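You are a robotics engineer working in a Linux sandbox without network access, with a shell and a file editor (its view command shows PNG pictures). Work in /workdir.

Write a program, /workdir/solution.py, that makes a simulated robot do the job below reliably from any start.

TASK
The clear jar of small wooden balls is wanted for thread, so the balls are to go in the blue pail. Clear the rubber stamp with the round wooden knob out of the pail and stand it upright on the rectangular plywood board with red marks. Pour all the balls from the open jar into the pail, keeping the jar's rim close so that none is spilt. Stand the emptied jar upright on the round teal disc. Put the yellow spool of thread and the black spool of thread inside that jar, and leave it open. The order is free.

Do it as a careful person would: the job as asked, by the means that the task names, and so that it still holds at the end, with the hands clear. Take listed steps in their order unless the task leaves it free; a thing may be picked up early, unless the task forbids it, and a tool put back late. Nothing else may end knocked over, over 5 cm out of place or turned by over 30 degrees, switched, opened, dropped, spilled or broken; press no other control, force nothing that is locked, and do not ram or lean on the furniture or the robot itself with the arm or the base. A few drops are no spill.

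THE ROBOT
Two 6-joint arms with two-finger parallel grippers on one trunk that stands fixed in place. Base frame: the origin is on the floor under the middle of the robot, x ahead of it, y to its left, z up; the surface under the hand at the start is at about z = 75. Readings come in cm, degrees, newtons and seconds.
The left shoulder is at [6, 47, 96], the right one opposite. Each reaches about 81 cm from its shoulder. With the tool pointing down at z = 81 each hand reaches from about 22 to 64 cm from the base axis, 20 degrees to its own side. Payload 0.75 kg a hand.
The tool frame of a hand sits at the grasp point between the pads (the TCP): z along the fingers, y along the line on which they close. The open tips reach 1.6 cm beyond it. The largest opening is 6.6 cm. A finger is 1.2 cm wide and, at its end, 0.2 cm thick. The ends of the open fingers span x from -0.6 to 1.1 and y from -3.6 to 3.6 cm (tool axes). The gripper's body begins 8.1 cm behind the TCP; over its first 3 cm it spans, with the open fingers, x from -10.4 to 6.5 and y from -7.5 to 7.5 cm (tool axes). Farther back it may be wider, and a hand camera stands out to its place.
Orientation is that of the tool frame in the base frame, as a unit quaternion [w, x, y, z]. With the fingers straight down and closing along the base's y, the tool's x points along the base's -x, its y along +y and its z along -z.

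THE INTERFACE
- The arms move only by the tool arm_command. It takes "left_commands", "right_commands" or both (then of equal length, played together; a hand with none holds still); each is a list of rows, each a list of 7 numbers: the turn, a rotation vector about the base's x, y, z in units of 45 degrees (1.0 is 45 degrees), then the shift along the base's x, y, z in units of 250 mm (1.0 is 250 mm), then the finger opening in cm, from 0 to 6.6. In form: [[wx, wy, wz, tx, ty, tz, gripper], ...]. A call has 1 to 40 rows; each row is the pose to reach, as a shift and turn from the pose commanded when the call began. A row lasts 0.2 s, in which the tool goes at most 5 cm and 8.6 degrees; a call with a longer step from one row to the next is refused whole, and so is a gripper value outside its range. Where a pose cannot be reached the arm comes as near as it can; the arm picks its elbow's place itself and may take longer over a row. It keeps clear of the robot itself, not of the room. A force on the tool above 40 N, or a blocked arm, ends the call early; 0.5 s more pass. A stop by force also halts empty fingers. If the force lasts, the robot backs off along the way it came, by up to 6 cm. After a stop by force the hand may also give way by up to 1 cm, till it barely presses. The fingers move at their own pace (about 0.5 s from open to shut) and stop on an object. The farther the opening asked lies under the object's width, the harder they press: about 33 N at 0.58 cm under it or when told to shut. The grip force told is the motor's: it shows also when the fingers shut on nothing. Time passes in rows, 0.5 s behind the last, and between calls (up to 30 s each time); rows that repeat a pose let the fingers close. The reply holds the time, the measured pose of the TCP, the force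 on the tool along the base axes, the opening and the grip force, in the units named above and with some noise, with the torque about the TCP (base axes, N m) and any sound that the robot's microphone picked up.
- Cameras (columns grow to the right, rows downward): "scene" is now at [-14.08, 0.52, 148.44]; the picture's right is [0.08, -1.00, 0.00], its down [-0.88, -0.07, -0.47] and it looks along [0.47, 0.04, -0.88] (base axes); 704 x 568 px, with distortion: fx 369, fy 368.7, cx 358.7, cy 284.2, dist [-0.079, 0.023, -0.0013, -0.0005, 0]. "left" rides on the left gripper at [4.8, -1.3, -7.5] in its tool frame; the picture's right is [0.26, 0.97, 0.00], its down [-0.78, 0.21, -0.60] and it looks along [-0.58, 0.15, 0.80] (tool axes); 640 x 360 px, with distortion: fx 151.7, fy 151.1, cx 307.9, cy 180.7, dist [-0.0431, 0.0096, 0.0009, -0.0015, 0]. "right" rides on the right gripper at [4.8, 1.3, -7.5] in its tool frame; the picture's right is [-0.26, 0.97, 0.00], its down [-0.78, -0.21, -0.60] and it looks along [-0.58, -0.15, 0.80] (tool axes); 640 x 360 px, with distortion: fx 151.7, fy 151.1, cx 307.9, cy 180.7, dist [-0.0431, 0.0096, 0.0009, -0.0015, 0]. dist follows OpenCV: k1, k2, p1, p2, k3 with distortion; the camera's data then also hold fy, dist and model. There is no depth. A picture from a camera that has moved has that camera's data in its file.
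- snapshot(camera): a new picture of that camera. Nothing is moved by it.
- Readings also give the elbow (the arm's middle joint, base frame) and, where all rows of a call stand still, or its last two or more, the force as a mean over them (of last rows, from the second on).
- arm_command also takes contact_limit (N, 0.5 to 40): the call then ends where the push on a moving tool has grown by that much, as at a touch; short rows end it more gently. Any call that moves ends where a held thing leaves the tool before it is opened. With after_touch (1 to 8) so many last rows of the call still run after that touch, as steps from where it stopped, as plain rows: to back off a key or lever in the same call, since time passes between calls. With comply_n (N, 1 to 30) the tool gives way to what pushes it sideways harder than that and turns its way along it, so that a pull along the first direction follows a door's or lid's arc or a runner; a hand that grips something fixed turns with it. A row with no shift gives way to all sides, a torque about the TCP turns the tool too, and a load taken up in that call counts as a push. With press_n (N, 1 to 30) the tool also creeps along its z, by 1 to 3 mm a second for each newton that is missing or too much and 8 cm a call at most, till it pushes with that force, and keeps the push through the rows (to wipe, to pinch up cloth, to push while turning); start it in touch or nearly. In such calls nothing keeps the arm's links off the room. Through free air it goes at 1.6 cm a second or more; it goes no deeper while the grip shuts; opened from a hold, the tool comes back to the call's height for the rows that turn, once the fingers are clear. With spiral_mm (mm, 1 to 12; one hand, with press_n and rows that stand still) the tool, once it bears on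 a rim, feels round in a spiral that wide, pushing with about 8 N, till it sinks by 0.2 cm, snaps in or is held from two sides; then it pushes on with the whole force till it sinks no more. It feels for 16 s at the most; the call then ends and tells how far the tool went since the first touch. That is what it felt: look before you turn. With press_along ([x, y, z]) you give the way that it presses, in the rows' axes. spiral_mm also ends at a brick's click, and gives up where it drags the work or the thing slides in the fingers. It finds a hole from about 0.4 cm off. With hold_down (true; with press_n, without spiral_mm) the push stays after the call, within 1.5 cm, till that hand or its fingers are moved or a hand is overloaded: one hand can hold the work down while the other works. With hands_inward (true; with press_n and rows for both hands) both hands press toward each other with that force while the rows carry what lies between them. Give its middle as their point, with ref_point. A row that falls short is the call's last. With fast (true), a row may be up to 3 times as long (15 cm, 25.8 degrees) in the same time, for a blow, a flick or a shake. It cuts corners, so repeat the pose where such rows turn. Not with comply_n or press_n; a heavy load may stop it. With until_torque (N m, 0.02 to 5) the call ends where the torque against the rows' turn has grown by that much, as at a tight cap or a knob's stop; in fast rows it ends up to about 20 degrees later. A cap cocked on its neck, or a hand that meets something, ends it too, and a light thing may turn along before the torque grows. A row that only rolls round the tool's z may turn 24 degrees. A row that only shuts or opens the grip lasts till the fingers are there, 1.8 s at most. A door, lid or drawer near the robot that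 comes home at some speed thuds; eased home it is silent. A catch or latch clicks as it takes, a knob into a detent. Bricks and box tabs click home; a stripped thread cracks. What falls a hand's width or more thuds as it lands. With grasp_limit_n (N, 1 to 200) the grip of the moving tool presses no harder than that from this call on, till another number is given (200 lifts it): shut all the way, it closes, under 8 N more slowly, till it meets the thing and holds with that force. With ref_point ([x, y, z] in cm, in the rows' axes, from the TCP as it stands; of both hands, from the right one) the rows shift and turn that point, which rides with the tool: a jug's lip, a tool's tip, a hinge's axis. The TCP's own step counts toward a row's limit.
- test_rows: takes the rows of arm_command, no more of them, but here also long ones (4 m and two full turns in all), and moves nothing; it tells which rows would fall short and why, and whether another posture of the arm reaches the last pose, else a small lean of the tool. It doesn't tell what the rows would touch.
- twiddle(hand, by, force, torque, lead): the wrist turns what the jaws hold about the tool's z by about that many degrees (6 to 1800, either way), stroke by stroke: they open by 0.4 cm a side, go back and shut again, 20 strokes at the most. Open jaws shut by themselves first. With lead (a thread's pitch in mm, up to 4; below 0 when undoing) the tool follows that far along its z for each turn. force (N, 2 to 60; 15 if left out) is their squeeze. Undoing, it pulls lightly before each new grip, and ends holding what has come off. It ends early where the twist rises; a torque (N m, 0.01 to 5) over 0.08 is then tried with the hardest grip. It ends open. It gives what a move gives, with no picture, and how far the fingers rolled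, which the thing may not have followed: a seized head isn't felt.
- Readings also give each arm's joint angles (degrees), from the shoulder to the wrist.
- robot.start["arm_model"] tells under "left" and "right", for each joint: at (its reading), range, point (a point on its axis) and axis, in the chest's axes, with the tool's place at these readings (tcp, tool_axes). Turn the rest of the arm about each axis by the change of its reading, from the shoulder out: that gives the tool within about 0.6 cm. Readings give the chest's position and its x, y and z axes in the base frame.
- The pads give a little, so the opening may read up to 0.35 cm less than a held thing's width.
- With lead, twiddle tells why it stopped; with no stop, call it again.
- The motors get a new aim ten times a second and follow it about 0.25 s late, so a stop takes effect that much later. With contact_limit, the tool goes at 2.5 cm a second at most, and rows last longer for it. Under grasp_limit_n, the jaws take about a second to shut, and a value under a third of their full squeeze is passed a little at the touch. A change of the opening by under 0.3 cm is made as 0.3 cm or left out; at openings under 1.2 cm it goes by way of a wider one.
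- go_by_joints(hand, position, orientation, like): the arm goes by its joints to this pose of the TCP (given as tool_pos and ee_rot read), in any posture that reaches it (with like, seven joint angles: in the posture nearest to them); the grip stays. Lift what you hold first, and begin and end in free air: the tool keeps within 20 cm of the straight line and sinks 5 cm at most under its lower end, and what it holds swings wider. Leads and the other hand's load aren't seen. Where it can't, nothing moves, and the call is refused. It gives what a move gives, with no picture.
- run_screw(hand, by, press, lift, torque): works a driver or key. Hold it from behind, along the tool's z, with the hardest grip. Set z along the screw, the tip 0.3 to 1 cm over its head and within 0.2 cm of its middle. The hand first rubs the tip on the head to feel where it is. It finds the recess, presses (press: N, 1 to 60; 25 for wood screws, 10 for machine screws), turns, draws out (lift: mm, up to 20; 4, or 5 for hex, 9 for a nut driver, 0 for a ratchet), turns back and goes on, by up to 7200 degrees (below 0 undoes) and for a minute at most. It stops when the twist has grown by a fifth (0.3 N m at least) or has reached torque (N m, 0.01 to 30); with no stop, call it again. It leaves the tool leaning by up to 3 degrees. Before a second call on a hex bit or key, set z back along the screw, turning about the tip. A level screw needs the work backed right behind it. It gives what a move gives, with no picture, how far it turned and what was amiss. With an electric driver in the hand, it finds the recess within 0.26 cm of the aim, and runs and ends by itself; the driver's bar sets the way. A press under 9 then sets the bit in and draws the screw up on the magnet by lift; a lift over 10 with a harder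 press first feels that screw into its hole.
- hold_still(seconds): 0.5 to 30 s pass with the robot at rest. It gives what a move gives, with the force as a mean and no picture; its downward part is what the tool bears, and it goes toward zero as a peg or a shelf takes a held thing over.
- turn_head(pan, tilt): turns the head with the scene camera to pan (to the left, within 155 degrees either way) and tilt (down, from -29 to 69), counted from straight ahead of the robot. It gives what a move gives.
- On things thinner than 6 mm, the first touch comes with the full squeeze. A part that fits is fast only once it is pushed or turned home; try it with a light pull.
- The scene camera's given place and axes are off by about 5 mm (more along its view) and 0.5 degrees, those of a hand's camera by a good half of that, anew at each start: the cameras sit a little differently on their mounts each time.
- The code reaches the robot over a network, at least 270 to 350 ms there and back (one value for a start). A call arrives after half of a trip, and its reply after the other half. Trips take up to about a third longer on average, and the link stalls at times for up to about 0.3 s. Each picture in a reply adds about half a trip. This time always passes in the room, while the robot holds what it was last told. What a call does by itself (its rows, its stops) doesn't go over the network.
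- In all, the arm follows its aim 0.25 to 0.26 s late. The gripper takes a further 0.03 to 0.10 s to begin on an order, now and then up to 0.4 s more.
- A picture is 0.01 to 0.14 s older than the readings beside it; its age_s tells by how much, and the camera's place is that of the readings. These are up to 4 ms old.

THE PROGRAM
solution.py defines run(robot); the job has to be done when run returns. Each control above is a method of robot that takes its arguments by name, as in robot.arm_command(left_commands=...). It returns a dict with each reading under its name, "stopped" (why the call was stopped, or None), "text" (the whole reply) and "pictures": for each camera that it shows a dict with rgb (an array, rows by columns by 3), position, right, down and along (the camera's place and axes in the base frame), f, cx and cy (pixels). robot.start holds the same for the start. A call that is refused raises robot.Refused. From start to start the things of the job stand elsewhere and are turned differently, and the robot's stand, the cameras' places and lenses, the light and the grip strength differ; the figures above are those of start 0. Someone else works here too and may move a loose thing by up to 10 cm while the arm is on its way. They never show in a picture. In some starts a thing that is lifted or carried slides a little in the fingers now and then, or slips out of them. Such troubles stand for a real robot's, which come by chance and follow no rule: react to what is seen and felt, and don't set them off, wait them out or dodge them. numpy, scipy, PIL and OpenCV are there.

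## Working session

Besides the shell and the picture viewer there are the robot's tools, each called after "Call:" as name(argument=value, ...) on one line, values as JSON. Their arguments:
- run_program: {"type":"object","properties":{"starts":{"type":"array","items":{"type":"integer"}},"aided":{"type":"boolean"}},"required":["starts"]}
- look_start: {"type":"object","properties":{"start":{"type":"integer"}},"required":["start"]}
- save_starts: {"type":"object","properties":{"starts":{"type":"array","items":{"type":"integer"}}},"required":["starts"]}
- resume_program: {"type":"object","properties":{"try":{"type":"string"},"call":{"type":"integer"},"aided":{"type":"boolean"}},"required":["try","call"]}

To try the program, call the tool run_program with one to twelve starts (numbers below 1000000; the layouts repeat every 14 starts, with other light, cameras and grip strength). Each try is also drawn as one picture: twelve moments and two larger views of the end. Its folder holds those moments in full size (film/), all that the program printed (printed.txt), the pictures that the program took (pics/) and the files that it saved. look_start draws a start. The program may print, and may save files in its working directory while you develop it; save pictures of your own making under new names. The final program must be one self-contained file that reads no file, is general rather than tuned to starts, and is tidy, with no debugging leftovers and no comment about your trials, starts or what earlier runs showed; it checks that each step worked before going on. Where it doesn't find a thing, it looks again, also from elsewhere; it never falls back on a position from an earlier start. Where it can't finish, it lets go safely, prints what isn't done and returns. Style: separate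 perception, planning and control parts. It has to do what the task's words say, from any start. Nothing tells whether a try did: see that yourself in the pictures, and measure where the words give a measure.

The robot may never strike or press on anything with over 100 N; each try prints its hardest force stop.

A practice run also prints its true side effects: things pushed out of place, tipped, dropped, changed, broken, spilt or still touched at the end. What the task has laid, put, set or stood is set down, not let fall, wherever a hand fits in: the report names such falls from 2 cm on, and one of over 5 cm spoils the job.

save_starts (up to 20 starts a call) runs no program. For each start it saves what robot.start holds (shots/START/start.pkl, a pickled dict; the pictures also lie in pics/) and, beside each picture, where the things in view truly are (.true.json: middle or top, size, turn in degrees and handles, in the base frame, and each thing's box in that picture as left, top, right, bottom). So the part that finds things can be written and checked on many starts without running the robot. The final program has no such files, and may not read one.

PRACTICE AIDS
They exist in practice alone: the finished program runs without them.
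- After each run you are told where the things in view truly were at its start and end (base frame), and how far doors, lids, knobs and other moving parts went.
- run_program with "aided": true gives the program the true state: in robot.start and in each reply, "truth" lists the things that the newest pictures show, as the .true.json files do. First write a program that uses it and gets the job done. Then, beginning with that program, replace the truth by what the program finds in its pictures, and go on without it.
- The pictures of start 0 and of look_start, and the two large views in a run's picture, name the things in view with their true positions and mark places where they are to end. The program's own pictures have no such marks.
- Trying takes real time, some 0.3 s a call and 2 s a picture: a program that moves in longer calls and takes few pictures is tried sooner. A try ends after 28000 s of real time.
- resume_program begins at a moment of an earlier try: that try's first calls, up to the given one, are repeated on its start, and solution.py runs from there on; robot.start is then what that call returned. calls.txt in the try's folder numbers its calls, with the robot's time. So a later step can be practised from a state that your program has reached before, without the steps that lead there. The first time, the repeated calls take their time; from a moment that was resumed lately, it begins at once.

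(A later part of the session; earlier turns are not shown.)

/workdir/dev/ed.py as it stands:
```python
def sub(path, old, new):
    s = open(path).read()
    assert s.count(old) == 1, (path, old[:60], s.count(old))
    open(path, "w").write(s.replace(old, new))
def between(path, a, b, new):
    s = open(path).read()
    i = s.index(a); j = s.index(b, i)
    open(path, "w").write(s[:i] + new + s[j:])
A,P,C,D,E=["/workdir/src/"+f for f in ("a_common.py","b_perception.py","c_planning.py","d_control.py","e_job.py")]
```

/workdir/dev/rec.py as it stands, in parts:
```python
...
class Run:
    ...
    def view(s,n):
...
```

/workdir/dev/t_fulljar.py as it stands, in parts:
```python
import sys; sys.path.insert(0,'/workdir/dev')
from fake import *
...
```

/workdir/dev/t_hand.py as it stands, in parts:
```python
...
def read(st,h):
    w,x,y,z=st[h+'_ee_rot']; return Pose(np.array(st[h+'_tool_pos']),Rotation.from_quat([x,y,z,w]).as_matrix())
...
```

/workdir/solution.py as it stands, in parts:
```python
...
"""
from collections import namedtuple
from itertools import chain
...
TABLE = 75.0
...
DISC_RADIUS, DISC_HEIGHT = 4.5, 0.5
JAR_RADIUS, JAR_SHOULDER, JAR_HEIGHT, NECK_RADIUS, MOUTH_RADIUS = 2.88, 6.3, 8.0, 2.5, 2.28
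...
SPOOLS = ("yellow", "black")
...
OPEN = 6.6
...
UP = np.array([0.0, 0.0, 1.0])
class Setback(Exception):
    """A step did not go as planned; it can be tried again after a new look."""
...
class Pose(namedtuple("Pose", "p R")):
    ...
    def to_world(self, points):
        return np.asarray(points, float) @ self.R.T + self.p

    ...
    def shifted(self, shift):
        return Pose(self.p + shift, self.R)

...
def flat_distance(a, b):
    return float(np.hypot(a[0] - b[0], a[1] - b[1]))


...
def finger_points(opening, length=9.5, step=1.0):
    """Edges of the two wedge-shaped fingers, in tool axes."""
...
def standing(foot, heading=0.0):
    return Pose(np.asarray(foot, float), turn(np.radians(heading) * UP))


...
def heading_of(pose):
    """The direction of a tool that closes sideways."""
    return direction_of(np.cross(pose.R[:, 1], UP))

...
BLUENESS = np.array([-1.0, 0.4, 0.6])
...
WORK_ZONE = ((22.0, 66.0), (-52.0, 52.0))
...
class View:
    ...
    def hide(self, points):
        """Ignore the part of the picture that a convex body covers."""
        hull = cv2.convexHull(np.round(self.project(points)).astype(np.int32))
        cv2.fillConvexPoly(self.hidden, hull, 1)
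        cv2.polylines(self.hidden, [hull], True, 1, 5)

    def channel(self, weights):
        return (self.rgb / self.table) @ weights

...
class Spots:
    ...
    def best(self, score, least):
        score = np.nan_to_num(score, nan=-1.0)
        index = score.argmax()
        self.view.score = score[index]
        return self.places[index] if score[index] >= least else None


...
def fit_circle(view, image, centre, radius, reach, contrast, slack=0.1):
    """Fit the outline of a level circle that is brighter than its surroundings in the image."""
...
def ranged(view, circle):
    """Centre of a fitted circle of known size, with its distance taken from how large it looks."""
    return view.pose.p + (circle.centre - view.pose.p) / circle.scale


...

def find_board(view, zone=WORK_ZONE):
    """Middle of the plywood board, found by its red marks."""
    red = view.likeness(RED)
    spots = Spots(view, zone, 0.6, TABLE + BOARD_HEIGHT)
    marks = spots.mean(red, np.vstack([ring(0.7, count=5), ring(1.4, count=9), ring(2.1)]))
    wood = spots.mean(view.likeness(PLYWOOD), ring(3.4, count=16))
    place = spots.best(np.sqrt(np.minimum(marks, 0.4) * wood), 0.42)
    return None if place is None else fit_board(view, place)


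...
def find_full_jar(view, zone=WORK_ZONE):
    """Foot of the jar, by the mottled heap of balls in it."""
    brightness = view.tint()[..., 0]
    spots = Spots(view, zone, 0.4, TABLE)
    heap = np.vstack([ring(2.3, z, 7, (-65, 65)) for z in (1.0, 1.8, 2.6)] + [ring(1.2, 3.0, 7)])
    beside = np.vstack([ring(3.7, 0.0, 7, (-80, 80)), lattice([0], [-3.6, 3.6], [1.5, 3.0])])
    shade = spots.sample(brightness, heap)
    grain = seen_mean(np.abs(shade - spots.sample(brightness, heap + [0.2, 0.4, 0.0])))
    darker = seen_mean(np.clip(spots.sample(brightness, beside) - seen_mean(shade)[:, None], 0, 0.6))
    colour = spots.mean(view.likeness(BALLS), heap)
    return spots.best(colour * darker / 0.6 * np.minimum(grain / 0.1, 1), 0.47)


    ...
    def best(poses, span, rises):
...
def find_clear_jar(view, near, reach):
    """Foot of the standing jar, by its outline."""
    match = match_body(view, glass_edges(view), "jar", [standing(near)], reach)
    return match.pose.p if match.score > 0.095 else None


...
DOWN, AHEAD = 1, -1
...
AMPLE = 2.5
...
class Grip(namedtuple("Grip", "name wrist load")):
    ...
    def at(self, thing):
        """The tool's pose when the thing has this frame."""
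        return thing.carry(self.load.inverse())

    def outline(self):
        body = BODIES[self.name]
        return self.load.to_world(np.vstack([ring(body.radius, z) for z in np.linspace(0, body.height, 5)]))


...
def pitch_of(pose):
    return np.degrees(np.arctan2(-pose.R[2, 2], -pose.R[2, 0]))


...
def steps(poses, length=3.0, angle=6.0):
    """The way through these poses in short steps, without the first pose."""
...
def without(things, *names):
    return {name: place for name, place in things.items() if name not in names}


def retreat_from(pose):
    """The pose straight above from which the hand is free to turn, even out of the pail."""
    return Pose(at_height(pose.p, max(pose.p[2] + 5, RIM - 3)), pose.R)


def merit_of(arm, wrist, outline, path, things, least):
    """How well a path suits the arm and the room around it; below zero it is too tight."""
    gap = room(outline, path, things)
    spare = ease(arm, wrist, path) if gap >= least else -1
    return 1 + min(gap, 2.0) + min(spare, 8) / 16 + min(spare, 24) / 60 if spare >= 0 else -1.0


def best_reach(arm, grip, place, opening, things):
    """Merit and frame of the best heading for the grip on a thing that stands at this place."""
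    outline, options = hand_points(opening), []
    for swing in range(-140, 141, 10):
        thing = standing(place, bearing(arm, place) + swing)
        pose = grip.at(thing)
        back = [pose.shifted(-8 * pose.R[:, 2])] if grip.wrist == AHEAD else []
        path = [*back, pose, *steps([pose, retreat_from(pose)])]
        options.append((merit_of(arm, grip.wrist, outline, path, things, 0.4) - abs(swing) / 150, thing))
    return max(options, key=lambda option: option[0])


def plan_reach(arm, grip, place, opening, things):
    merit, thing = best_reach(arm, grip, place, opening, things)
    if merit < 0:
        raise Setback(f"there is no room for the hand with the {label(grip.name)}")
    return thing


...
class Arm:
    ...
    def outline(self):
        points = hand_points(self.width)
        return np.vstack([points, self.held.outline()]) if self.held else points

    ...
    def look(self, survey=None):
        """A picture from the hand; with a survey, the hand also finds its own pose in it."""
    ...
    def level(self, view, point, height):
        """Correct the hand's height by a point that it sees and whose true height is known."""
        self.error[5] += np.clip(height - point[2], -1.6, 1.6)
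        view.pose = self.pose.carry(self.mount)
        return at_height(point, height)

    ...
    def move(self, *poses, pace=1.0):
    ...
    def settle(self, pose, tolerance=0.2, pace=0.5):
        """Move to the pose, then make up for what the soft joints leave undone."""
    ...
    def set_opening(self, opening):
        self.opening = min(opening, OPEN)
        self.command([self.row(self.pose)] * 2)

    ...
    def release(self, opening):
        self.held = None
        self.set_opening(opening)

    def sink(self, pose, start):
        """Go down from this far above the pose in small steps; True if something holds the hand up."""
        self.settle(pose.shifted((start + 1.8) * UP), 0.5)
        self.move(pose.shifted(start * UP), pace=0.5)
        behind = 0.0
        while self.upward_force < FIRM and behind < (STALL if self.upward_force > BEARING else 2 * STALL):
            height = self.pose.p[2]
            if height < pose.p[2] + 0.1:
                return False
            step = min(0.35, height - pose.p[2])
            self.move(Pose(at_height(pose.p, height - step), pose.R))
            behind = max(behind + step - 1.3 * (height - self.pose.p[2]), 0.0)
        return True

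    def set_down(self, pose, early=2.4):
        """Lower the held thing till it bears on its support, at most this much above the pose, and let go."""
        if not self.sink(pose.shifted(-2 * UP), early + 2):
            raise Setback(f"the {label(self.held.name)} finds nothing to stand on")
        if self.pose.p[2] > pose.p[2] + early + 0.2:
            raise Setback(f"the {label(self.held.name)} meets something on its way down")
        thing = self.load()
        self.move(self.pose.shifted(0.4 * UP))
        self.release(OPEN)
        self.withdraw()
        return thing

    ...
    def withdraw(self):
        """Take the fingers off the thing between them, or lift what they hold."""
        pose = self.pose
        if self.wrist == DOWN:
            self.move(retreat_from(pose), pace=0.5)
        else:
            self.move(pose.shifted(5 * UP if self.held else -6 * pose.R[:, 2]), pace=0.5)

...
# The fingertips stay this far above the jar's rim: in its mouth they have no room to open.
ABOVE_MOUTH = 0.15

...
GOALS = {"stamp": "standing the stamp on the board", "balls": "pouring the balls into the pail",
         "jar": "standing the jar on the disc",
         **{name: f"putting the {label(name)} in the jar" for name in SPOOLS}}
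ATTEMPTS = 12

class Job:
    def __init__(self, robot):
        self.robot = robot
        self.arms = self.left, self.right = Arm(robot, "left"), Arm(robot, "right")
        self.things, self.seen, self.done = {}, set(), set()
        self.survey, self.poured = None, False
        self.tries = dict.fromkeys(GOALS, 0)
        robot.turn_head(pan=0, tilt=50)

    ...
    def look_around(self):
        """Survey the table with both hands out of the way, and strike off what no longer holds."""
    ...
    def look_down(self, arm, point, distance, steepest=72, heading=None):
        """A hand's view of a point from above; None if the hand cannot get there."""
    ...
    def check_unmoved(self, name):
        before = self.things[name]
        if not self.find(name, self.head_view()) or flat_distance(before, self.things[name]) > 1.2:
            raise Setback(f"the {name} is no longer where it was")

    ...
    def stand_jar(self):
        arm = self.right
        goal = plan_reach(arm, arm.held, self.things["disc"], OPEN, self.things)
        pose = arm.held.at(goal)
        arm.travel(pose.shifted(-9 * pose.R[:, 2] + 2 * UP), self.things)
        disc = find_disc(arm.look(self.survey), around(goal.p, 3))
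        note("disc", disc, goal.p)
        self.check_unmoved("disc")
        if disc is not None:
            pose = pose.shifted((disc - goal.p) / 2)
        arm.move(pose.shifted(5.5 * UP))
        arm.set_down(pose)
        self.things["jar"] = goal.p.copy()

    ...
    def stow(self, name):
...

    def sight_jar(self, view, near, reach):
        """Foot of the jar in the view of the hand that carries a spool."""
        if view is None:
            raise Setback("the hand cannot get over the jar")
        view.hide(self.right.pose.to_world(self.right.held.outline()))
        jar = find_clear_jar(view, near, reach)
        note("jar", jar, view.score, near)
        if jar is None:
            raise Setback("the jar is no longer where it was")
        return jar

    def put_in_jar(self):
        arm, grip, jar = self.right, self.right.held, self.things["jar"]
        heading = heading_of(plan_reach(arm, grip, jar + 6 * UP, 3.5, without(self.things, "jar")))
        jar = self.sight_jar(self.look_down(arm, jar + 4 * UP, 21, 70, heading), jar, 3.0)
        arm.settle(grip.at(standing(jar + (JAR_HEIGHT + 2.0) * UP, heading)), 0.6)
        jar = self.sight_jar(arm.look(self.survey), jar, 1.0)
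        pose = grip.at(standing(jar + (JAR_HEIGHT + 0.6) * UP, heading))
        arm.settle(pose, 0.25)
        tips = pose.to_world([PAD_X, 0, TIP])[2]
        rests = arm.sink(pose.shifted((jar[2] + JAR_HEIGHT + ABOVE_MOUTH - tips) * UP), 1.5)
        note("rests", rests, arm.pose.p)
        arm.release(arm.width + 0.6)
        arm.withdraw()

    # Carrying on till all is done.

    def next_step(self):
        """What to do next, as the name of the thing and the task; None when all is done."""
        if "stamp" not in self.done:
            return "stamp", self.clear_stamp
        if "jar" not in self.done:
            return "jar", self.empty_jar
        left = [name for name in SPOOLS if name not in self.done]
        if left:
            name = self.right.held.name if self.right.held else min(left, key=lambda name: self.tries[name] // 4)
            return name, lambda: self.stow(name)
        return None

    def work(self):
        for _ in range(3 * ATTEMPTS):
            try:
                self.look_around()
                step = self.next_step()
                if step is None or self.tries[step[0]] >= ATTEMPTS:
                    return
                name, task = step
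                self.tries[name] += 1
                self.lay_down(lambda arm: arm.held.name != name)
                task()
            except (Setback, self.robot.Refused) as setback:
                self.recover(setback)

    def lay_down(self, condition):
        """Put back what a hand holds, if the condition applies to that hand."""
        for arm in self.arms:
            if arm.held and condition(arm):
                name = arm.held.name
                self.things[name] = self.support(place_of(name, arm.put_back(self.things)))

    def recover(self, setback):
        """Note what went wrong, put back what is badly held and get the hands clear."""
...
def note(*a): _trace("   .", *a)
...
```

```bash
cd /workdir && cat > /tmp/e1.py <<'EOF'
import sys; sys.path.insert(0,'/workdir/dev')
from ed import *
sub(P,'''    """Foot of the jar, by the mottled heap of balls in it."""''','''    """Foot of the jar, by the mottled heap of balls in it and then by its outline."""''')
sub(P,'''    return spots.best(colour * darker / 0.6 * np.minimum(grain / 0.1, 1), 0.47)
''','''    place = spots.best(colour * darker / 0.6 * np.minimum(grain / 0.1, 1), 0.47)
    foot = None if place is None else find_clear_jar(view, place, 2.0)
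    return place if foot is None else foot
''')
sub(P,'''def find_board(view, zone=WORK_ZONE):''','''def range_disc(view, near):
    """Middle of the disc from close above, where its size tells how far away it is."""
    edge = fit_circle(view, view.channel(BLUENESS), near, DISC_RADIUS, 1.2, 0.15)
    return ranged(view, edge) if edge.support > 0.5 else None


def find_board(view, zone=WORK_ZONE):''')
sub(C,"return 1 + min(gap, 2.0) + min(spare, 8)","return 1 + min(gap, AMPLE) + min(spare, 8)")
sub(C,'''        back = [pose.shifted(-8 * pose.R[:, 2])] if grip.wrist == AHEAD else []
        path = [*back, pose, *steps([pose, retreat_from(pose)])]
''','''        back = [pose.shifted(-k * pose.R[:, 2]) for k in (8, 6, 4, 2)] if grip.wrist == AHEAD else []
        path = [*back, pose, *steps([pose, retreat_from(pose)])]
''')
sub(D,"self.move(pose.shifted(5 * UP if self.held else -6 * pose.R[:, 2]), pace=0.5)","self.move(pose.shifted(5 * UP if self.held else 3.5 * UP - 4 * pose.R[:, 2]), pace=0.5)")
sub(D,'''    def sink(self, pose, start):''','''    def release_in_mouth(self):
        """Open the fingers a little; where they wedge in the jar's mouth, shut them and try higher up."""
        opening = self.width + 0.55
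        for _ in range(4):
            self.release(opening)
            if self.width > opening - 0.15:
                return
            self.set_opening(0.0)
            self.settle(self.pose.shifted(0.7 * UP), 0.3)
        raise Setback("the fingers have no room to open")

    def sink(self, pose, start):''')
sub(E,'''        self.check_unmoved("disc")
        if disc is not None:
''','''        if disc is None or flat_distance(disc, goal.p) > 1.2:
            self.check_unmoved("disc")
        if disc is not None:
''')
between(E,"    def sight_jar(","    # Carrying on till all is done.",'''    def sight_jar(self, view, near, reach):
        """Foot of the jar in the view of the hand that carries a spool; the disc gives the hand's height."""
        if view is None:
            raise Setback("the hand cannot get over the jar")
        arm = self.right
        view.hide(arm.pose.to_world(arm.held.outline()))
        disc = range_disc(view, near + self.things["disc"] - self.things["jar"])
        note("disc", disc)
        if disc is not None:
            arm.level(view, disc, TABLE + DISC_HEIGHT)
        jar = find_clear_jar(view, near, reach)
        note("jar", jar, view.score, near)
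        if jar is None:
            raise Setback("the jar is no longer where it was")
        return jar

    def put_in_jar(self):
        arm, grip, jar = self.right, self.right.held, self.things["jar"]
        heading = heading_of(plan_reach(arm, grip, jar + 6 * UP, 3.5, without(self.things, "jar")))
        jar = self.sight_jar(self.look_down(arm, jar + 4 * UP, 21, 70, heading), jar, 3.0)
        arm.settle(grip.at(standing(jar + (JAR_HEIGHT + 2.0) * UP, heading)), 0.6)
        jar = self.sight_jar(arm.look(self.survey), jar, 1.0)
        pose = grip.at(standing(jar + (JAR_HEIGHT + 0.6) * UP, heading))
        arm.settle(pose, 0.25)
        tips = pose.to_world(finger_points(arm.width))[:, 2].min()
        if arm.sink(pose.shifted((jar[2] + JAR_HEIGHT + ABOVE_MOUTH - tips) * UP), 1.5):
            arm.unload()
        note("rests", arm.pose.p, pitch_of(arm.pose))
        arm.release_in_mouth()
        arm.withdraw()

''')
sub(D,'''        self.move(self.pose.shifted(0.4 * UP))
        self.release(OPEN)''','''        self.unload()
        self.release(OPEN)''')
sub(D,'''    def set_down(self, pose, early=2.4):''','''    def unload(self):
        """Stop pressing down, so that the hand does not drop when it lets go."""
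        self.move(self.pose.shifted(0.4 * UP))

    def set_down(self, pose, early=2.4):''')
sub(E,"ABOVE_MOUTH = 0.15","ABOVE_MOUTH = 0.25")
sub(E,"ATTEMPTS = 12","MOST_STEPS, MOST_SETBACKS = 40, 10")
sub(E,"        self.tries = dict.fromkeys(GOALS, 0)\n","        self.setbacks = Counter()\n")
sub(A,"from collections import namedtuple","from collections import Counter, namedtuple")
between(E,"    def next_step(self):","    def lay_down(",'''    def next_step(self):
        """What to do next, as the name of the thing and the task; None for both when all is done."""
        if "stamp" not in self.done:
            return "stamp", self.clear_stamp
        if "jar" not in self.done:
            return "jar", self.empty_jar
        left = sorted((name for name in SPOOLS if name not in self.done), key=lambda name: self.setbacks[name] // 3)
        if not left:
            return None, None
        name = self.right.held.name if self.right.held else left[0]
        return name, lambda: self.stow(name)

    def work(self):
        for _ in range(MOST_STEPS):
            name = None
            try:
                self.look_around()
                name, task = self.next_step()
                if task is None:
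                    return
                self.lay_down(lambda arm: arm.held.name != name)
                task()
            except (Setback, self.robot.Refused) as setback:
                self.recover(setback)
                self.setbacks[name] += 1
                if self.setbacks[name] >= MOST_SETBACKS:
                    return

''')
EOF
python3 /tmp/e1.py && cat dev/build.sh && dev/build.sh && python3 -c "import ast;ast.parse(open('solution.py').read())"; cat dev/x_tip.py
```

```text
#!/bin/bash
cd /workdir
if [ "$1" = final ]; then cat src/[a-e]_*.py > solution.py; else cat src/[a-e]_*.py dev/tail.py $1 > solution.py; fi
python3 -m py_compile solution.py && wc -l solution.py
1759 solution.py

def _run(robot):
    job = Job(robot); arm = job.right
    job.look_around()
    rng = np.random.default_rng(int(abs(job.things["pail"][0] * 1000)) % 1000)
    for name in SPOOLS:
        try:
            spool = job.seek_spool(name); others = without(job.things, name)
            grip = choose_grip(arm, grips(name, DOWN, SPOOL_PITCHES, SPOOL_HEIGHT, TIP - SPOOL_OVERLAP), SPOOL_OPENING, (spool.p, others))
            job.take(arm, grip, plan_reach(arm, grip, spool.p, SPOOL_OPENING, others), SPOOL_OPENING, (8.0, 2.3))
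            p = arm.pose
            arm.move(Pose(p.p + [2, -2, rng.uniform(-4, 0)], tool_axes(heading_of(p) + rng.uniform(-30, 30), rng.uniform(50, 60))))
            arm.release(OPEN)
            arm.move(arm.pose.shifted(8 * UP))
            job.things[name] = spool.p
            job.look_around()
        except Setback as s:
            job.recover(s); job.look_around()
    for name in SPOOLS:
        for _ in range(4):
            try:
                spool = job.seek_spool(name)
                note("spool", name, place_of(name, spool), rest_of(spool))
                if is_upright(spool): break
                job.raise_up(arm, name, spool)
            except Setback as s:
                job.recover(s)
            job.look_around()
```

Call:
run_program(starts=[34,35,36,37,38,39,40,41,42,43,44,46])

```text
start 34: the program ran to its end; ended at 259 s after 142 calls; force stops 0; side effects: none; picture: runs/016_start34/film.png
truly, at the start (base frame, cm): price stamp middle [36.0, 17.5, 79.3], turned -94.0 degrees; plywood offcut middle [35.7, 35.8, 75.3], turned -173.0 degrees; craft ball jar middle [49.1, -22.6, 79.0], turned -131.0 degrees; slop pail middle [36.0, 17.5, 83.5], turned -94.0 degrees; teal wooden round middle [44.4, -10.2, 75.2], turned -164.0 degrees; thread spool middle [30.4, -10.5, 77.1], turned -176.0 degrees; thread spool middle [38.3, -23.2, 77.1], turned -80.0 degrees
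truly, at the end (base frame, cm): price stamp middle [35.7, 36.1, 79.5], turned -78.0 degrees; plywood offcut middle [35.6, 35.9, 75.3], turned -173.0 degrees; craft ball jar middle [44.3, -10.4, 79.5], turned -169.0 degrees; slop pail middle [36.0, 17.6, 83.5], turned -94.0 degrees; teal wooden round middle [44.4, -10.2, 75.3], turned -164.0 degrees; thread spool middle [44.0, -10.9, 78.0], turned 175.0 degrees; thread spool middle [44.2, -10.5, 82.3], turned -71.0 degrees; craft ball jar lid middle [40.0, -33.0, 75.6], turned -90.0 degrees; battery box lid middle [57.3, 50.5, 76.9], turned to -0.0 degrees (shut 0.0, open 150.0); fairy light battery box middle [57.5, 49.7, 75.9], turned -90.0 degrees
truly, parts that move: battery box lid turns from 0 (shut) to 150 (open) degrees: -0 at the start, -0 to -0 on the way, -0 at the end; fairy light switch slides from 0 (shut) to 6 (open) mm: 0 at the start, 0 to 0 on the way, 0 at the end; decoupage glue bottle flip lid turns from 0 (shut) to 165 (open) degrees: -0 at the start, -0 to -0 on the way, -0 at the end; brown paint bottle flip lid turns from 0 (shut) to 165 (open) degrees: -0 at the start, -0 to -0 on the way, -0 at the end
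The job is done.
calls 142 real 537 s cpu 31 s

start 35: the program ran to its end; ended at 305 s after 95 calls; force stops 0; side effects: stamp tipped; stamp was dropped, not set down; picture: runs/016_start35/film.png
truly, at the start (base frame, cm): price stamp middle [36.5, 12.2, 79.3], turned -106.0 degrees; plywood offcut middle [41.0, 35.1, 75.3], turned 57.0 degrees; craft ball jar middle [50.2, -34.0, 79.0], turned -2.0 degrees; slop pail middle [36.5, 12.2, 83.5], turned -106.0 degrees; teal wooden round middle [40.3, -12.4, 75.2], turned -113.0 degrees; thread spool middle [29.2, -4.3, 77.1], turned -128.0 degrees; thread spool middle [33.7, -23.3, 77.1], turned -141.0 degrees; craft ball jar lid middle [40.0, -33.0, 75.6], turned -90.0 degrees
truly, at the end (base frame, cm): price stamp middle [38.7, 12.9, 77.0], turned -84.0 degrees; plywood offcut middle [41.0, 35.1, 75.3], turned 57.0 degrees; craft ball jar middle [50.2, -34.0, 79.0], turned -2.0 degrees; slop pail middle [36.4, 12.4, 83.5], turned -106.0 degrees; teal wooden round middle [40.3, -12.4, 75.2], turned -113.0 degrees; thread spool middle [29.2, -4.3, 77.1], turned -128.0 degrees; thread spool middle [33.7, -23.3, 77.1], turned -141.0 degrees; craft ball jar lid middle [40.0, -33.0, 75.6], turned -90.0 degrees
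truly, parts that move: battery box lid turns from 0 (shut) to 150 (open) degrees: -0 at the start, -0 to -0 on the way, -0 at the end
Setback: the stamp slipped out of the fingers.
Setback: the stamp slipped out of the fingers.
Setback: the stamp is no longer where it was.
Setback: the stamp is no longer where it was.
Setback: the stamp is no longer where it was.
Setback: the stamp is no longer where it was.
Setback: the stamp is no longer where it was.
Setback: the stamp is no longer where it was.
Setback: the stamp is no longer where it was.
Setback: the stamp is no longer where it was.
Not done: standing the stamp on the board; pouring the balls into the pail; standing the jar on the disc; putting the yellow spool in the jar; putting the black spool in the jar.
calls 95 real 578 s cpu 117 s

start 36: the program ran to its end; ended at 265 s after 152 calls; force stops 0; side effects: none; picture: runs/016_start36/film.png
truly, at the start (base frame, cm): price stamp middle [42.0, 7.0, 79.3], turned -90.0 degrees; plywood offcut middle [43.9, 35.1, 75.3], turned 101.0 degrees; craft ball jar middle [49.3, -29.3, 79.0], turned 57.0 degrees; slop pail middle [42.0, 7.0, 83.5], turned -90.0 degrees; teal wooden round middle [46.3, -10.5, 75.2], turned 165.0 degrees; thread spool middle [38.6, -24.5, 77.1], turned 2.0 degrees; thread spool middle [37.5, -7.1, 77.1], turned -54.0 degrees
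truly, at the end (base frame, cm): price stamp middle [43.5, 34.3, 79.5], turned -60.0 degrees; plywood offcut middle [44.0, 35.0, 75.3], turned 101.0 degrees; craft ball jar middle [46.4, -9.1, 79.5], turned 103.0 degrees; slop pail middle [41.9, 7.1, 83.5], turned -90.0 degrees; teal wooden round middle [46.3, -10.5, 75.3], turned 165.0 degrees; thread spool middle [46.2, -9.6, 78.0], turned 22.0 degrees; thread spool middle [47.2, -8.3, 82.3], turned -25.0 degrees; craft ball jar lid middle [40.0, -33.0, 75.6], turned -90.0 degrees; battery box lid middle [57.3, 50.5, 76.9], turned to -0.0 degrees (shut 0.0, open 150.0)
truly, parts that move: battery box lid turns from 0 (shut) to 150 (open) degrees: -0 at the start, -0 to -0 on the way, -0 at the end; decoupage glue bottle flip lid turns from 0 (shut) to 165 (open) degrees: -0 at the start, -0 to -0 on the way, -0 at the end; brown paint bottle flip lid turns from 0 (shut) to 165 (open) degrees: -0 at the start, -0 to -0 on the way, -0 at the end
The job is done.
calls 152 real 565 s cpu 34 s

start 37: the program ran to its end; ended at 244 s after 142 calls; force stops 0; side effects: none; picture: runs/016_start37/film.png
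truly, at the start (base frame, cm): price stamp middle [47.0, 7.0, 79.3], turned -90.0 degrees; plywood offcut middle [45.6, 31.6, 75.3], turned 59.0 degrees; craft ball jar middle [52.6, -23.4, 79.0], turned -174.0 degrees; slop pail middle [47.0, 7.0, 83.5], turned -90.0 degrees; teal wooden round middle [49.8, -12.1, 75.2], turned -95.0 degrees; thread spool middle [37.1, -21.9, 77.1], turned 11.0 degrees; thread spool middle [39.5, -12.2, 77.1], turned -77.0 degrees
truly, at the end (base frame, cm): price stamp middle [45.5, 32.4, 79.5], turned -67.0 degrees; plywood offcut middle [45.6, 31.6, 75.3], turned 59.0 degrees; craft ball jar middle [49.9, -12.6, 79.5], turned -159.0 degrees; slop pail middle [47.0, 7.0, 83.5], turned -90.0 degrees; teal wooden round middle [49.8, -12.1, 75.3], turned -95.0 degrees; thread spool middle [50.2, -12.5, 78.0], turned 11.0 degrees; thread spool middle [50.4, -12.3, 82.3], turned -65.0 degrees; craft ball jar lid middle [45.0, -33.0, 75.6], turned -90.0 degrees
truly, parts that move: battery box lid turns from 0 (shut) to 150 (open) degrees: -0 at the start, -0 to -0 on the way, -0 at the end; decoupage glue bottle flip lid turns from 0 (shut) to 165 (open) degrees: -0 at the start, -0 to -0 on the way, -0 at the end
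The job is done.
calls 142 real 530 s cpu 32 s

start 38: the program ran to its end; ended at 299 s after 159 calls; force stops 0; side effects: none; picture: runs/016_start38/film.png
truly, at the start (base frame, cm): price stamp middle [42.0, 12.0, 79.3], turned -90.0 degrees; plywood offcut middle [40.0, 39.3, 75.3], turned 14.0 degrees; craft ball jar middle [49.3, -32.7, 79.0], turned -20.0 degrees; slop pail middle [42.0, 12.0, 83.5], turned -90.0 degrees; teal wooden round middle [45.4, -5.3, 75.2], turned -84.0 degrees; thread spool middle [36.0, -4.7, 77.1], turned 161.0 degrees; thread spool middle [32.6, -16.2, 77.1], turned 131.0 degrees
truly, at the end (base frame, cm): price stamp middle [40.1, 39.5, 79.5], turned -58.0 degrees; plywood offcut middle [40.0, 39.3, 75.3], turned 14.0 degrees; craft ball jar middle [45.9, -4.1, 79.5], turned 40.0 degrees; slop pail middle [41.9, 12.1, 83.5], turned -90.0 degrees; teal wooden round middle [45.4, -5.3, 75.3], turned -84.0 degrees; thread spool middle [46.0, -3.8, 78.0], turned 106.0 degrees; thread spool middle [46.1, -3.8, 82.3], turned 128.0 degrees; craft ball jar lid middle [40.0, -28.0, 75.6], turned -90.0 degrees
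truly, parts that move: battery box lid turns from 0 (shut) to 150 (open) degrees: -0 at the start, -0 to -0 on the way, -0 at the end; decoupage glue bottle flip lid turns from 0 (shut) to 165 (open) degrees: -0 at the start, -0 to -0 on the way, -0 at the end; brown paint bottle flip lid turns from 0 (shut) to 165 (open) degrees: -0 at the start, -0 to -0 on the way, -0 at the end
Setback: the yellow spool is no longer where it was.
The job is done.
calls 159 real 628 s cpu 35 s

start 39: the program ran to its end; ended at 275 s after 152 calls; force stops 0; side effects: none; picture: runs/016_start39/film.png
truly, at the start (base frame, cm): price stamp middle [47.0, 12.0, 79.3], turned -90.0 degrees; plywood offcut middle [51.1, 41.6, 75.3], turned 86.0 degrees; craft ball jar middle [50.9, -19.8, 79.0], turned 106.0 degrees; slop pail middle [47.0, 12.0, 83.5], turned -90.0 degrees; teal wooden round middle [47.8, -4.8, 75.2], turned 173.0 degrees; thread spool middle [35.2, -10.0, 77.1], turned 11.0 degrees; thread spool middle [44.0, -17.7, 77.1], turned -132.0 degrees
truly, at the end (base frame, cm): price stamp middle [50.7, 41.2, 79.5], turned -55.0 degrees; plywood offcut middle [51.1, 41.6, 75.3], turned 86.0 degrees; craft ball jar middle [47.4, -5.5, 79.5], turned 118.0 degrees; slop pail middle [47.0, 12.0, 83.5], turned -90.0 degrees; teal wooden round middle [47.8, -4.8, 75.3], turned 173.0 degrees; thread spool middle [47.5, -5.3, 78.0], turned -9.0 degrees; thread spool middle [47.2, -5.3, 82.3], turned -125.0 degrees; craft ball jar lid middle [45.0, -28.0, 75.6], turned -90.0 degrees
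truly, parts that move: battery box lid turns from 0 (shut) to 150 (open) degrees: -0 at the start, -0 to -0 on the way, -0 at the end; decoupage glue bottle flip lid turns from 0 (shut) to 165 (open) degrees: -0 at the start, -0 to -0 on the way, -0 at the end; brown paint bottle flip lid turns from 0 (shut) to 165 (open) degrees: -0 at the start, -0 to -0 on the way, -0 at the end
The job is done.
calls 152 real 575 s cpu 31 s

start 40: the program ran to its end; ended at 278 s after 159 calls; force stops 0; side effects: none; picture: runs/016_start40/film.png
truly, at the start (base frame, cm): price stamp middle [39.7, 5.1, 79.3], turned 38.0 degrees; plywood offcut middle [34.9, 28.7, 75.3], turned -35.0 degrees; craft ball jar middle [49.2, -35.2, 79.0], turned -94.0 degrees; slop pail middle [39.7, 5.1, 83.5], turned 38.0 degrees; teal wooden round middle [47.6, -19.0, 75.2], turned -91.0 degrees; thread spool middle [38.8, -12.9, 77.1], turned 142.0 degrees; thread spool middle [34.6, -25.1, 77.1], turned -60.0 degrees
truly, at the end (base frame, cm): price stamp middle [34.6, 28.7, 79.5], turned 57.0 degrees; plywood offcut middle [34.9, 28.7, 75.3], turned -35.0 degrees; craft ball jar middle [47.1, -19.4, 79.5], turned -44.0 degrees; slop pail middle [39.6, 5.1, 83.5], turned 38.0 degrees; teal wooden round middle [47.6, -19.0, 75.3], turned -91.0 degrees; thread spool middle [47.3, -19.3, 78.0], turned 150.0 degrees; thread spool middle [47.0, -19.2, 82.3], turned -64.0 degrees; craft ball jar lid middle [40.0, -38.0, 75.6], turned -90.0 degrees; battery box lid middle [57.3, 45.5, 76.9], turned to -0.0 degrees (shut 0.0, open 150.0)
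truly, parts that move: battery box lid turns from 0 (shut) to 150 (open) degrees: -0 at the start, -0 to -0 on the way, -0 at the end; decoupage glue bottle flip lid turns from 0 (shut) to 165 (open) degrees: -0 at the start, -0 to -0 on the way, -0 at the end; brown paint bottle flip lid turns from 0 (shut) to 165 (open) degrees: -0 at the start, -0 to -0 on the way, -0 at the end
Setback: the jar has slid in the fingers.
The job is done.
calls 159 real 605 s cpu 33 s

start 41: the program ran to its end; ended at 246 s after 143 calls; force stops 0; side effects: none; picture: runs/016_start41/film.png
truly, at the start (base frame, cm): price stamp middle [32.6, 2.5, 79.3], turned 99.0 degrees; plywood offcut middle [40.6, 24.0, 75.3], turned 55.0 degrees; craft ball jar middle [45.4, -39.3, 79.0], turned -83.0 degrees; slop pail middle [32.6, 2.5, 83.5], turned 99.0 degrees; teal wooden round middle [42.2, -22.9, 75.2], turned 24.0 degrees; thread spool middle [29.4, -17.2, 77.1], turned 34.0 degrees; thread spool middle [28.8, -31.9, 77.1], turned 11.0 degrees; craft ball jar lid middle [35.0, -38.0, 75.6], turned -90.0 degrees
truly, at the end (base frame, cm): price stamp middle [40.4, 23.9, 79.5], turned 124.0 degrees; plywood offcut middle [40.5, 24.0, 75.3], turned 55.0 degrees; craft ball jar middle [42.4, -22.9, 79.5], turned -82.0 degrees; slop pail middle [32.4, 2.7, 83.5], turned 99.0 degrees; teal wooden round middle [42.2, -22.9, 75.3], turned 24.0 degrees; thread spool middle [42.5, -22.8, 78.0], turned 36.0 degrees; thread spool middle [42.1, -22.9, 82.3], turned 11.0 degrees; craft ball jar lid middle [35.0, -38.0, 75.6], turned -90.0 degrees; battery box lid middle [52.3, 45.5, 76.9], turned to -0.0 degrees (shut 0.0, open 150.0); fairy light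 switch middle [52.2, 41.6, 77.0], slid to 0.0 (shut 0.0, open 0.6); fairy light battery box middle [52.5, 44.7, 75.9], turned -90.0 degrees; white marker cap middle [53.2, -41.3, 75.8], turned 2.0 degrees
truly, parts that move: battery box lid turns from 0 (shut) to 150 (open) degrees: -0 at the start, -0 to -0 on the way, -0 at the end; fairy light switch slides from 0 (shut) to 6 (open) mm: 0 at the start, 0 to 0 on the way, 0 at the end; decoupage glue bottle flip lid turns from 0 (shut) to 165 (open) degrees: -0 at the start, -0 to -0 on the way, -0 at the end; brown paint bottle flip lid turns from 0 (shut) to 165 (open) degrees: -0 at the start, -0 to -0 on the way, -0 at the end
The job is done.
calls 143 real 532 s cpu 31 s

start 42: the program ran to its end; ended at 257 s after 137 calls; force stops 0; side effects: none; picture: runs/016_start42/film.png
truly, at the start (base frame, cm): price stamp middle [33.3, 2.9, 79.3], turned 14.0 degrees; plywood offcut middle [38.2, 24.9, 75.3], turned -58.0 degrees; craft ball jar middle [44.6, -37.4, 79.0], turned 88.0 degrees; slop pail middle [33.3, 2.9, 83.5], turned 14.0 degrees; teal wooden round middle [40.1, -15.0, 75.2], turned 83.0 degrees; thread spool middle [29.7, -14.0, 77.1], turned 68.0 degrees; thread spool middle [37.5, -30.6, 77.1], turned -92.0 degrees; craft ball jar lid middle [35.0, -38.0, 75.6], turned -90.0 degrees
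truly, at the end (base frame, cm): price stamp middle [38.0, 25.1, 79.5], turned 39.0 degrees; plywood offcut middle [38.2, 24.9, 75.3], turned -58.0 degrees; craft ball jar middle [40.4, -14.8, 79.5], turned 115.0 degrees; slop pail middle [33.2, 2.9, 83.5], turned 14.0 degrees; teal wooden round middle [40.1, -15.0, 75.3], turned 83.0 degrees; thread spool middle [41.1, -14.2, 78.0], turned 97.0 degrees; thread spool middle [40.4, -14.8, 82.3], turned -77.0 degrees; craft ball jar lid middle [35.0, -38.0, 75.6], turned -90.0 degrees; battery box lid middle [52.3, 45.5, 76.9], turned to -0.0 degrees (shut 0.0, open 150.0); fairy light switch middle [52.2, 41.6, 77.0], slid to 0.0 (shut 0.0, open 0.6); fairy light battery box middle [52.5, 44.7, 75.9], turned -90.0 degrees
truly, parts that move: battery box lid turns from 0 (shut) to 150 (open) degrees: -0 at the start, -0 to -0 on the way, -0 at the end; fairy light switch slides from 0 (shut) to 6 (open) mm: 0 at the start, 0 to 0 on the way, 0 at the end; decoupage glue bottle flip lid turns from 0 (shut) to 165 (open) degrees: -0 at the start, -0 to -0 on the way, -0 at the end; brown paint bottle flip lid turns from 0 (shut) to 165 (open) degrees: -0 at the start, -0 to -0 on the way, -0 at the end
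The job is done.
calls 137 real 556 s cpu 32 s

start 43: the program ran to its end; ended at 283 s after 159 calls; force stops 0; side effects: none; picture: runs/016_start43/film.png
truly, at the start (base frame, cm): price stamp middle [41.7, 8.9, 79.3], turned 4.0 degrees; plywood offcut middle [43.2, 33.9, 75.3], turned 38.0 degrees; craft ball jar middle [54.5, -20.1, 79.0], turned -83.0 degrees; slop pail middle [41.7, 8.9, 83.5], turned 4.0 degrees; teal wooden round middle [45.5, -8.3, 75.2], turned -1.0 degrees; thread spool middle [37.4, -8.0, 77.1], turned -150.0 degrees; thread spool middle [41.5, -21.0, 77.1], turned 27.0 degrees
truly, at the end (base frame, cm): price stamp middle [43.1, 33.6, 79.5], turned 29.0 degrees; plywood offcut middle [43.7, 33.8, 75.3], turned 38.0 degrees; craft ball jar middle [44.9, -9.1, 79.5], turned -29.0 degrees; slop pail middle [41.6, 8.9, 83.5], turned 4.0 degrees; teal wooden round middle [45.5, -8.3, 75.3], turned -1.0 degrees; thread spool middle [45.5, -8.1, 78.0], turned -125.0 degrees; thread spool middle [45.0, -9.0, 82.3], turned 34.0 degrees; craft ball jar lid middle [45.0, -28.0, 75.6], turned -90.0 degrees
truly, parts that move: battery box lid turns from 0 (shut) to 150 (open) degrees: -0 at the start, -0 to -0 on the way, -0 at the end; decoupage glue bottle flip lid turns from 0 (shut) to 165 (open) degrees: -0 at the start, -0 to -0 on the way, -0 at the end
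The job is done.
calls 159 real 585 s cpu 33 s

start 44: the program ran to its end; ended at 249 s after 137 calls; force stops 0; side effects: none; picture: runs/016_start44/film.png
truly, at the start (base frame, cm): price stamp middle [36.5, 9.1, 79.3], turned -74.0 degrees; plywood offcut middle [45.9, 34.3, 75.3], turned 127.0 degrees; craft ball jar middle [48.3, -33.0, 79.0], turned -158.0 degrees; slop pail middle [36.5, 9.1, 83.5], turned -74.0 degrees; teal wooden round middle [33.9, -10.7, 75.2], turned 93.0 degrees; thread spool middle [37.8, -22.3, 77.1], turned 25.0 degrees; thread spool middle [49.8, -24.1, 77.1], turned 43.0 degrees; craft ball jar lid middle [40.0, -33.0, 75.6], turned -90.0 degrees
truly, at the end (base frame, cm): price stamp middle [46.5, 33.7, 79.5], turned -41.0 degrees; plywood offcut middle [45.9, 34.3, 75.3], turned 127.0 degrees; craft ball jar middle [33.6, -10.7, 79.5], turned -152.0 degrees; slop pail middle [36.4, 9.4, 83.5], turned -74.0 degrees; teal wooden round middle [33.9, -10.7, 75.3], turned 93.0 degrees; thread spool middle [33.6, -10.7, 78.0], turned 40.0 degrees; thread spool middle [33.6, -10.8, 82.3], turned 39.0 degrees; craft ball jar lid middle [40.0, -33.0, 75.6], turned -90.0 degrees; fairy light switch middle [57.2, 46.6, 77.0], slid to 0.0 (shut 0.0, open 0.6); battery box lid middle [57.3, 50.5, 76.9], turned to -0.0 degrees (shut 0.0, open 150.0)
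truly, parts that move: battery box lid turns from 0 (shut) to 150 (open) degrees: -0 at the start, -0 to -0 on the way, -0 at the end; fairy light switch slides from 0 (shut) to 6 (open) mm: 0 at the start, 0 to 0 on the way, 0 at the end; decoupage glue bottle flip lid turns from 0 (shut) to 165 (open) degrees: -0 at the start, -0 to -0 on the way, -0 at the end; brown paint bottle flip lid turns from 0 (shut) to 165 (open) degrees: -0 at the start, -0 to -0 on the way, -0 at the end
The job is done.
calls 137 real 558 s cpu 33 s

start 46: the program ran to its end; ended at 295 s after 160 calls; force stops 0; side effects: none; picture: runs/016_start46/film.png
truly, at the start (base frame, cm): price stamp middle [39.2, 17.2, 79.3], turned -85.0 degrees; plywood offcut middle [35.0, 40.4, 75.3], turned 52.0 degrees; craft ball jar middle [48.4, -17.0, 79.0], turned 175.0 degrees; slop pail middle [39.2, 17.2, 83.5], turned -85.0 degrees; teal wooden round middle [43.2, -6.6, 75.2], turned 88.0 degrees; thread spool middle [30.9, -10.1, 77.1], turned -15.0 degrees; thread spool middle [40.8, -18.5, 77.1], turned 53.0 degrees
truly, at the end (base frame, cm): price stamp middle [34.9, 40.4, 79.5], turned -59.0 degrees; plywood offcut middle [35.0, 40.4, 75.3], turned 52.0 degrees; craft ball jar middle [43.3, -7.5, 79.5], turned -179.0 degrees; slop pail middle [39.2, 17.7, 83.5], turned -85.0 degrees; teal wooden round middle [43.2, -6.6, 75.3], turned 88.0 degrees; thread spool middle [43.3, -7.6, 78.0], turned -25.0 degrees; thread spool middle [43.3, -7.4, 82.3], turned 60.0 degrees; craft ball jar lid middle [40.0, -28.0, 75.6], turned -90.0 degrees; battery box lid middle [57.3, 55.5, 76.9], turned to -0.0 degrees (shut 0.0, open 150.0)
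truly, parts that move: battery box lid turns from 0 (shut) to 150 (open) degrees: -0 at the start, -0 to -0 on the way, -0 at the end; decoupage glue bottle flip lid turns from 0 (shut) to 165 (open) degrees: -0 at the start, -0 to -0 on the way, -0 at the end; brown paint bottle flip lid turns from 0 (shut) to 165 (open) degrees: -0 at the start, -0 to -0 on the way, -0 at the end
Setback: the stamp slipped out of the fingers.
The job is done.
calls 160 real 596 s cpu 45 s
```

```bash
cd /workdir && cp -r src src_v11 && cat runs/016_start35/trace.txt | cut -c1-230 | sed -n '/^#10 /,/^#58 /p'
```

```text
#10 clear_stamp/take/look snapshot left
   . sight stamp 0.78 [0.78] (array([36.5 , 11.71, 75.2 ]), 0, (0, 0))
#11 t31 clear_stamp/take/settle l 3 rows d[ 0.08  0.28 -3.57] g5.4 -> [36.35 11.81 82.73] F[ 2. -3.  6.] w5.4
#12 t32 take/grasp/set_opening l 2 rows d[0. 0. 0.] g0.0 -> [36.33 11.84 82.64] F[-5.  4.  6.] w3.0
#13 t34 clear_stamp/take/withdraw l 4 rows d[0.   0.   6.45] g0.0 -> [35.99 12.26 87.02] F[ 3. -2.  2.] w0.0 stopped in row 4 (left hand): the held thing left the tool; the commanded pose is now the measured one
#14 t36 take/withdraw/check_hold r hold_still -> [ 30.04 -47.35 112.04] F[-2.  0. -2.] w6.61
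Setback: the stamp slipped out of the fingers.
#15 t37 work/recover/withdraw l 3 rows d[0. 0. 5.] g0.0 -> [35.83 12.44 90.66] F[ 0.  1. -8.] w0.0
#16 t42 look_around/park/travel l 19 rows d[-6.   34.69 21.43] g0.0 -> [ 30.86  46.63 113.85] F[12. -1.  8.] w0.0
#17 work/look_around/head_view snapshot scene
   . things {'pail': [36.4, 11.8], 'board': [40.5, 34.7], 'disc': [40.1, -13.2], 'jar': [50.6, -35.2], 'yellow': [28.8, -5.0], 'black': [33.4, -24.2], 'stamp': [36.2, 12.1]} unseen {'stamp'} []
#18 t48 clear_stamp/seek_stamp/look_down l 15 rows d[  5.01 -32.63 -11.71] g6.6 -> [ 35.25  14.17 102.57] F[ 2. -2.  6.] w6.61
#19 seek_stamp/look_down/look snapshot left
   . located [ 2.73 -0.46 -1.43] [ 0.15 -0.17 -0.08] matches 58 
   . rim [35.99 11.96 92.61] 0.66378653 [36.38 11.83 75.  ]
   . sight stamp 0.79 [0.79, 0.44, 0.5, 0.44, 0.36, 0.45, 0.37, 0.45, 0.46] (array([35.96, 11.66, 74.4 ]), 0, (0, 0))
   . board None [40.5  34.65 75.6 ] [ -4.54 -22.99  -0.2 ]
#20 t61 clear_stamp/take/settle l 7 rows d[  0.7   -2.49 -11.23] g5.4 -> [35.57 12.08 90.88] F[-10.  13.   1.] w5.4
#21 t62 clear_stamp/take/settle l 1 rows d[ 0.34 -0.37  0.35] g5.4 -> [35.95 11.48 91.17] F[-11.  11.  -1.] w5.4
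#22 clear_stamp/take/look snapshot left
   . sight stamp 0.81 [0.81] (array([35.85, 11.74, 75.8 ]), 0, (0, 0))
#23 t64 clear_stamp/take/settle l 4 rows d[-0.11  0.28 -5.34] g5.4 -> [36.1  11.49 86.54] F[ 2. -3.  7.] w5.4
#24 t65 clear_stamp/take/settle l 1 rows d[-0.3   0.31 -0.71] g5.4 -> [35.79 11.8  85.75] F[ 2. -1.  6.] w5.4
#25 clear_stamp/take/look snapshot left
   . sight stamp 0.8 [0.8] (array([35.68, 11.98, 75.8 ]), 0, (0, 0))
#26 t67 clear_stamp/take/settle l 2 rows d[-0.14  0.18 -2.6 ] g5.4 -> [35.67 11.99 83.03] F[ 2. -3.  5.] w5.4
#27 t69 take/grasp/set_opening l 2 rows d[0. 0. 0.] g0.0 -> [35.67 12.03 82.96] F[ 2. -2.  9.] w2.97
#28 t71 clear_stamp/take/withdraw l 4 rows d[0.   0.   6.53] g0.0 -> [35.25 12.53 87.39] F[ 3. -3.  1.] w0.0 stopped in row 4 (left hand): the held thing left the tool; the commanded pose is now the measured one
#29 t72 take/withdraw/check_hold r hold_still -> [ 30.04 -47.36 112.03] F[-1. -0. -1.] w6.61
Setback: the stamp slipped out of the fingers.
#30 t74 work/recover/withdraw l 3 rows d[0. 0. 5.] g0.0 -> [35.05 12.76 91.01] F[  0.  -0. -10.] w0.0
#31 t78 look_around/park/travel l 18 rows d[-5.2  34.41 21.48] g0.0 -> [ 30.68  46.79 114.16] F[13.  0.  8.] w0.0
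#32 work/look_around/head_view snapshot scene
   . things {'pail': [36.4, 11.8], 'board': [40.5, 34.7], 'disc': [40.1, -13.2], 'jar': [50.5, -35.1], 'yellow': [28.8, -5.0], 'black': [33.4, -24.2], 'stamp': [35.4, 12.4]} unseen {'stamp'} []
#33 t85 clear_stamp/seek_stamp/look_down l 15 rows d[  5.2  -32.77 -11.61] g6.6 -> [ 35.5   13.86 102.68] F[ 4. -5.  5.] w6.55
#34 seek_stamp/look_down/look snapshot left
   . located [ 2.78 -0.77 -1.44] [ 0.12 -0.15 -0.37] matches 51 
   . rim [36.05 12.07 92.32] 0.6693756 [36.36 11.81 75.  ]
   . sight stamp 0.77 [0.55, 0.77, 0.42, 0.54, 0.37, 0.72, 0.42, 0.44, 0.44] (array([38.44, 12.3 , 75.  ]), 6, (90, 0))
   . raise [42. 44. 75.] False 56.87266712111272 58.00000000000001 [-0.92 -0.    5.98]
#35 t101 raise_up/take/travel l 16 rows d[  4.94  -1.24 -14.41] g6.0 -> [40.25 12.61 88.63] F[ 2. -2.  5.] w5.94
#36 t102 raise_up/take/settle l 2 rows d[ 0.14  0.06 -2.47] g6.0 -> [40.29 12.6  86.1 ] F[ 0. -3.  6.] w5.94
#37 raise_up/take/look snapshot left
   . sight stamp 0.37 [0.37] None
Setback: the stamp is no longer where it was.
#38 t105 work/recover/withdraw l 3 rows d[0. 0. 5.] g6.0 -> [40.11 13.1  88.91] F[-1. -1. -8.] w5.94
#39 t109 look_around/park/travel l 19 rows d[-10.23  34.05  23.38] g6.0 -> [ 30.72  46.76 114.09] F[11.  0.  6.] w5.94
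#40 work/look_around/head_view snapshot scene
   . things {'pail': [36.4, 11.9], 'board': [40.5, 34.7], 'disc': [40.1, -13.2], 'jar': [50.6, -35.2], 'yellow': [28.8, -5.0], 'black': [33.4, -24.2], 'stamp': [38.4, 12.3]} unseen {'stamp'} []
#41 t115 clear_stamp/seek_stamp/look_down l 15 rows d[  5.21 -32.68 -11.74] g6.6 -> [ 35.58  14.34 102.55] F[ 3. -3.  6.] w6.55
#42 seek_stamp/look_down/look snapshot left
   . located [ 2.72 -0.64 -1.52] [ 0.07 -0.13 -0.24] matches 58 
   . rim [35.99 12.08 92.45] 0.63691515 [36.39 11.89 75.  ]
   . sight stamp 0.77 [0.53, 0.77, 0.47, 0.52, 0.32, 0.71, 0.43, 0.49, 0.41] (array([38.3 , 12.32, 75.  ]), 6, (90, 0))
   . raise [42. 44. 75.] False 56.99413808461065 58.00000000000001 [-0.92 -0.    5.98]
#43 t131 raise_up/take/travel l 16 rows d[  4.73  -1.68 -14.33] g6.0 -> [40.21 12.46 88.55] F[ 2. -3.  5.] w5.94
#44 t132 raise_up/take/settle l 2 rows d[ 0.09  0.2  -2.39] g6.0 -> [40.18 12.55 86.13] F[ 2. -3.  6.] w5.94
#45 raise_up/take/look snapshot left
   . sight stamp 0.39 [0.39] None
Setback: the stamp is no longer where it was.
#46 t135 work/recover/withdraw l 3 rows d[0. 0. 5.] g6.0 -> [39.91 13.11 88.83] F[ -1.   0. -10.] w5.94
#47 t139 look_around/park/travel l 19 rows d[-9.98 34.02 23.46] g6.0 -> [ 30.7   46.54 114.18] F[8. 0. 1.] w5.94
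#48 work/look_around/head_view snapshot scene
   . things {'pail': [36.5, 11.9], 'board': [40.5, 34.7], 'disc': [40.1, -13.2], 'jar': [50.6, -35.2], 'yellow': [28.8, -5.0], 'black': [33.4, -24.2], 'stamp': [38.3, 12.3]} unseen {'stamp'} []
#49 t145 clear_stamp/seek_stamp/look_down l 15 rows d[  5.34 -32.46 -11.84] g6.6 -> [ 35.72  14.17 102.37] F[ 4. -5.  6.] w6.55
#50 seek_stamp/look_down/look snapshot left
   . located [ 2.71 -0.66 -1.53] [ 0.05 -0.1  -0.23] matches 55 
   . rim [35.99 12.08 92.47] 0.6496916 [36.45 11.91 75.  ]
   . sight stamp 0.8 [0.53, 0.8, 0.47, 0.52, 0.35, 0.72, 0.41, 0.47, 0.44] (array([38.44, 12.23, 74.6 ]), 6, (90, 0))
   . raise [42. 44. 75.] False 56.928118026982084 58.00000000000001 [-0.92 -0.    5.98]
#51 t161 raise_up/take/travel l 16 rows d[  4.77  -1.62 -14.48] g6.0 -> [40.54 12.63 88.29] F[ 1. -2.  5.] w5.94
#52 t162 raise_up/take/settle l 2 rows d[-0.08 -0.09 -2.52] g6.0 -> [40.39 12.56 85.68] F[ 2. -2.  6.] w5.94
#53 raise_up/take/look snapshot left
   . sight stamp 0.38 [0.38] None
Setback: the stamp is no longer where it was.
#54 t165 work/recover/withdraw l 3 rows d[0. 0. 5.] g6.0 -> [40.13 13.02 88.32] F[  0.   1. -10.] w5.94
#55 t169 look_around/park/travel l 19 rows d[-10.18  34.08  23.58] g6.0 -> [ 30.62  46.58 113.77] F[12. -0.  8.] w5.94
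#56 work/look_around/head_view snapshot scene
   . things {'pail': [36.4, 11.9], 'board': [40.5, 34.7], 'disc': [40.1, -13.2], 'jar': [50.6, -35.2], 'yellow': [28.8, -5.0], 'black': [33.4, -24.2], 'stamp': [38.4, 12.2]} unseen {'stamp'} []
#57 t175 clear_stamp/seek_stamp/look_down l 15 rows d[  5.36 -32.57 -11.82] g6.6 -> [ 35.59  13.97 102.26] F[ 2. -3.  6.] w6.55
#58 seek_stamp/look_down/look snapshot left
```

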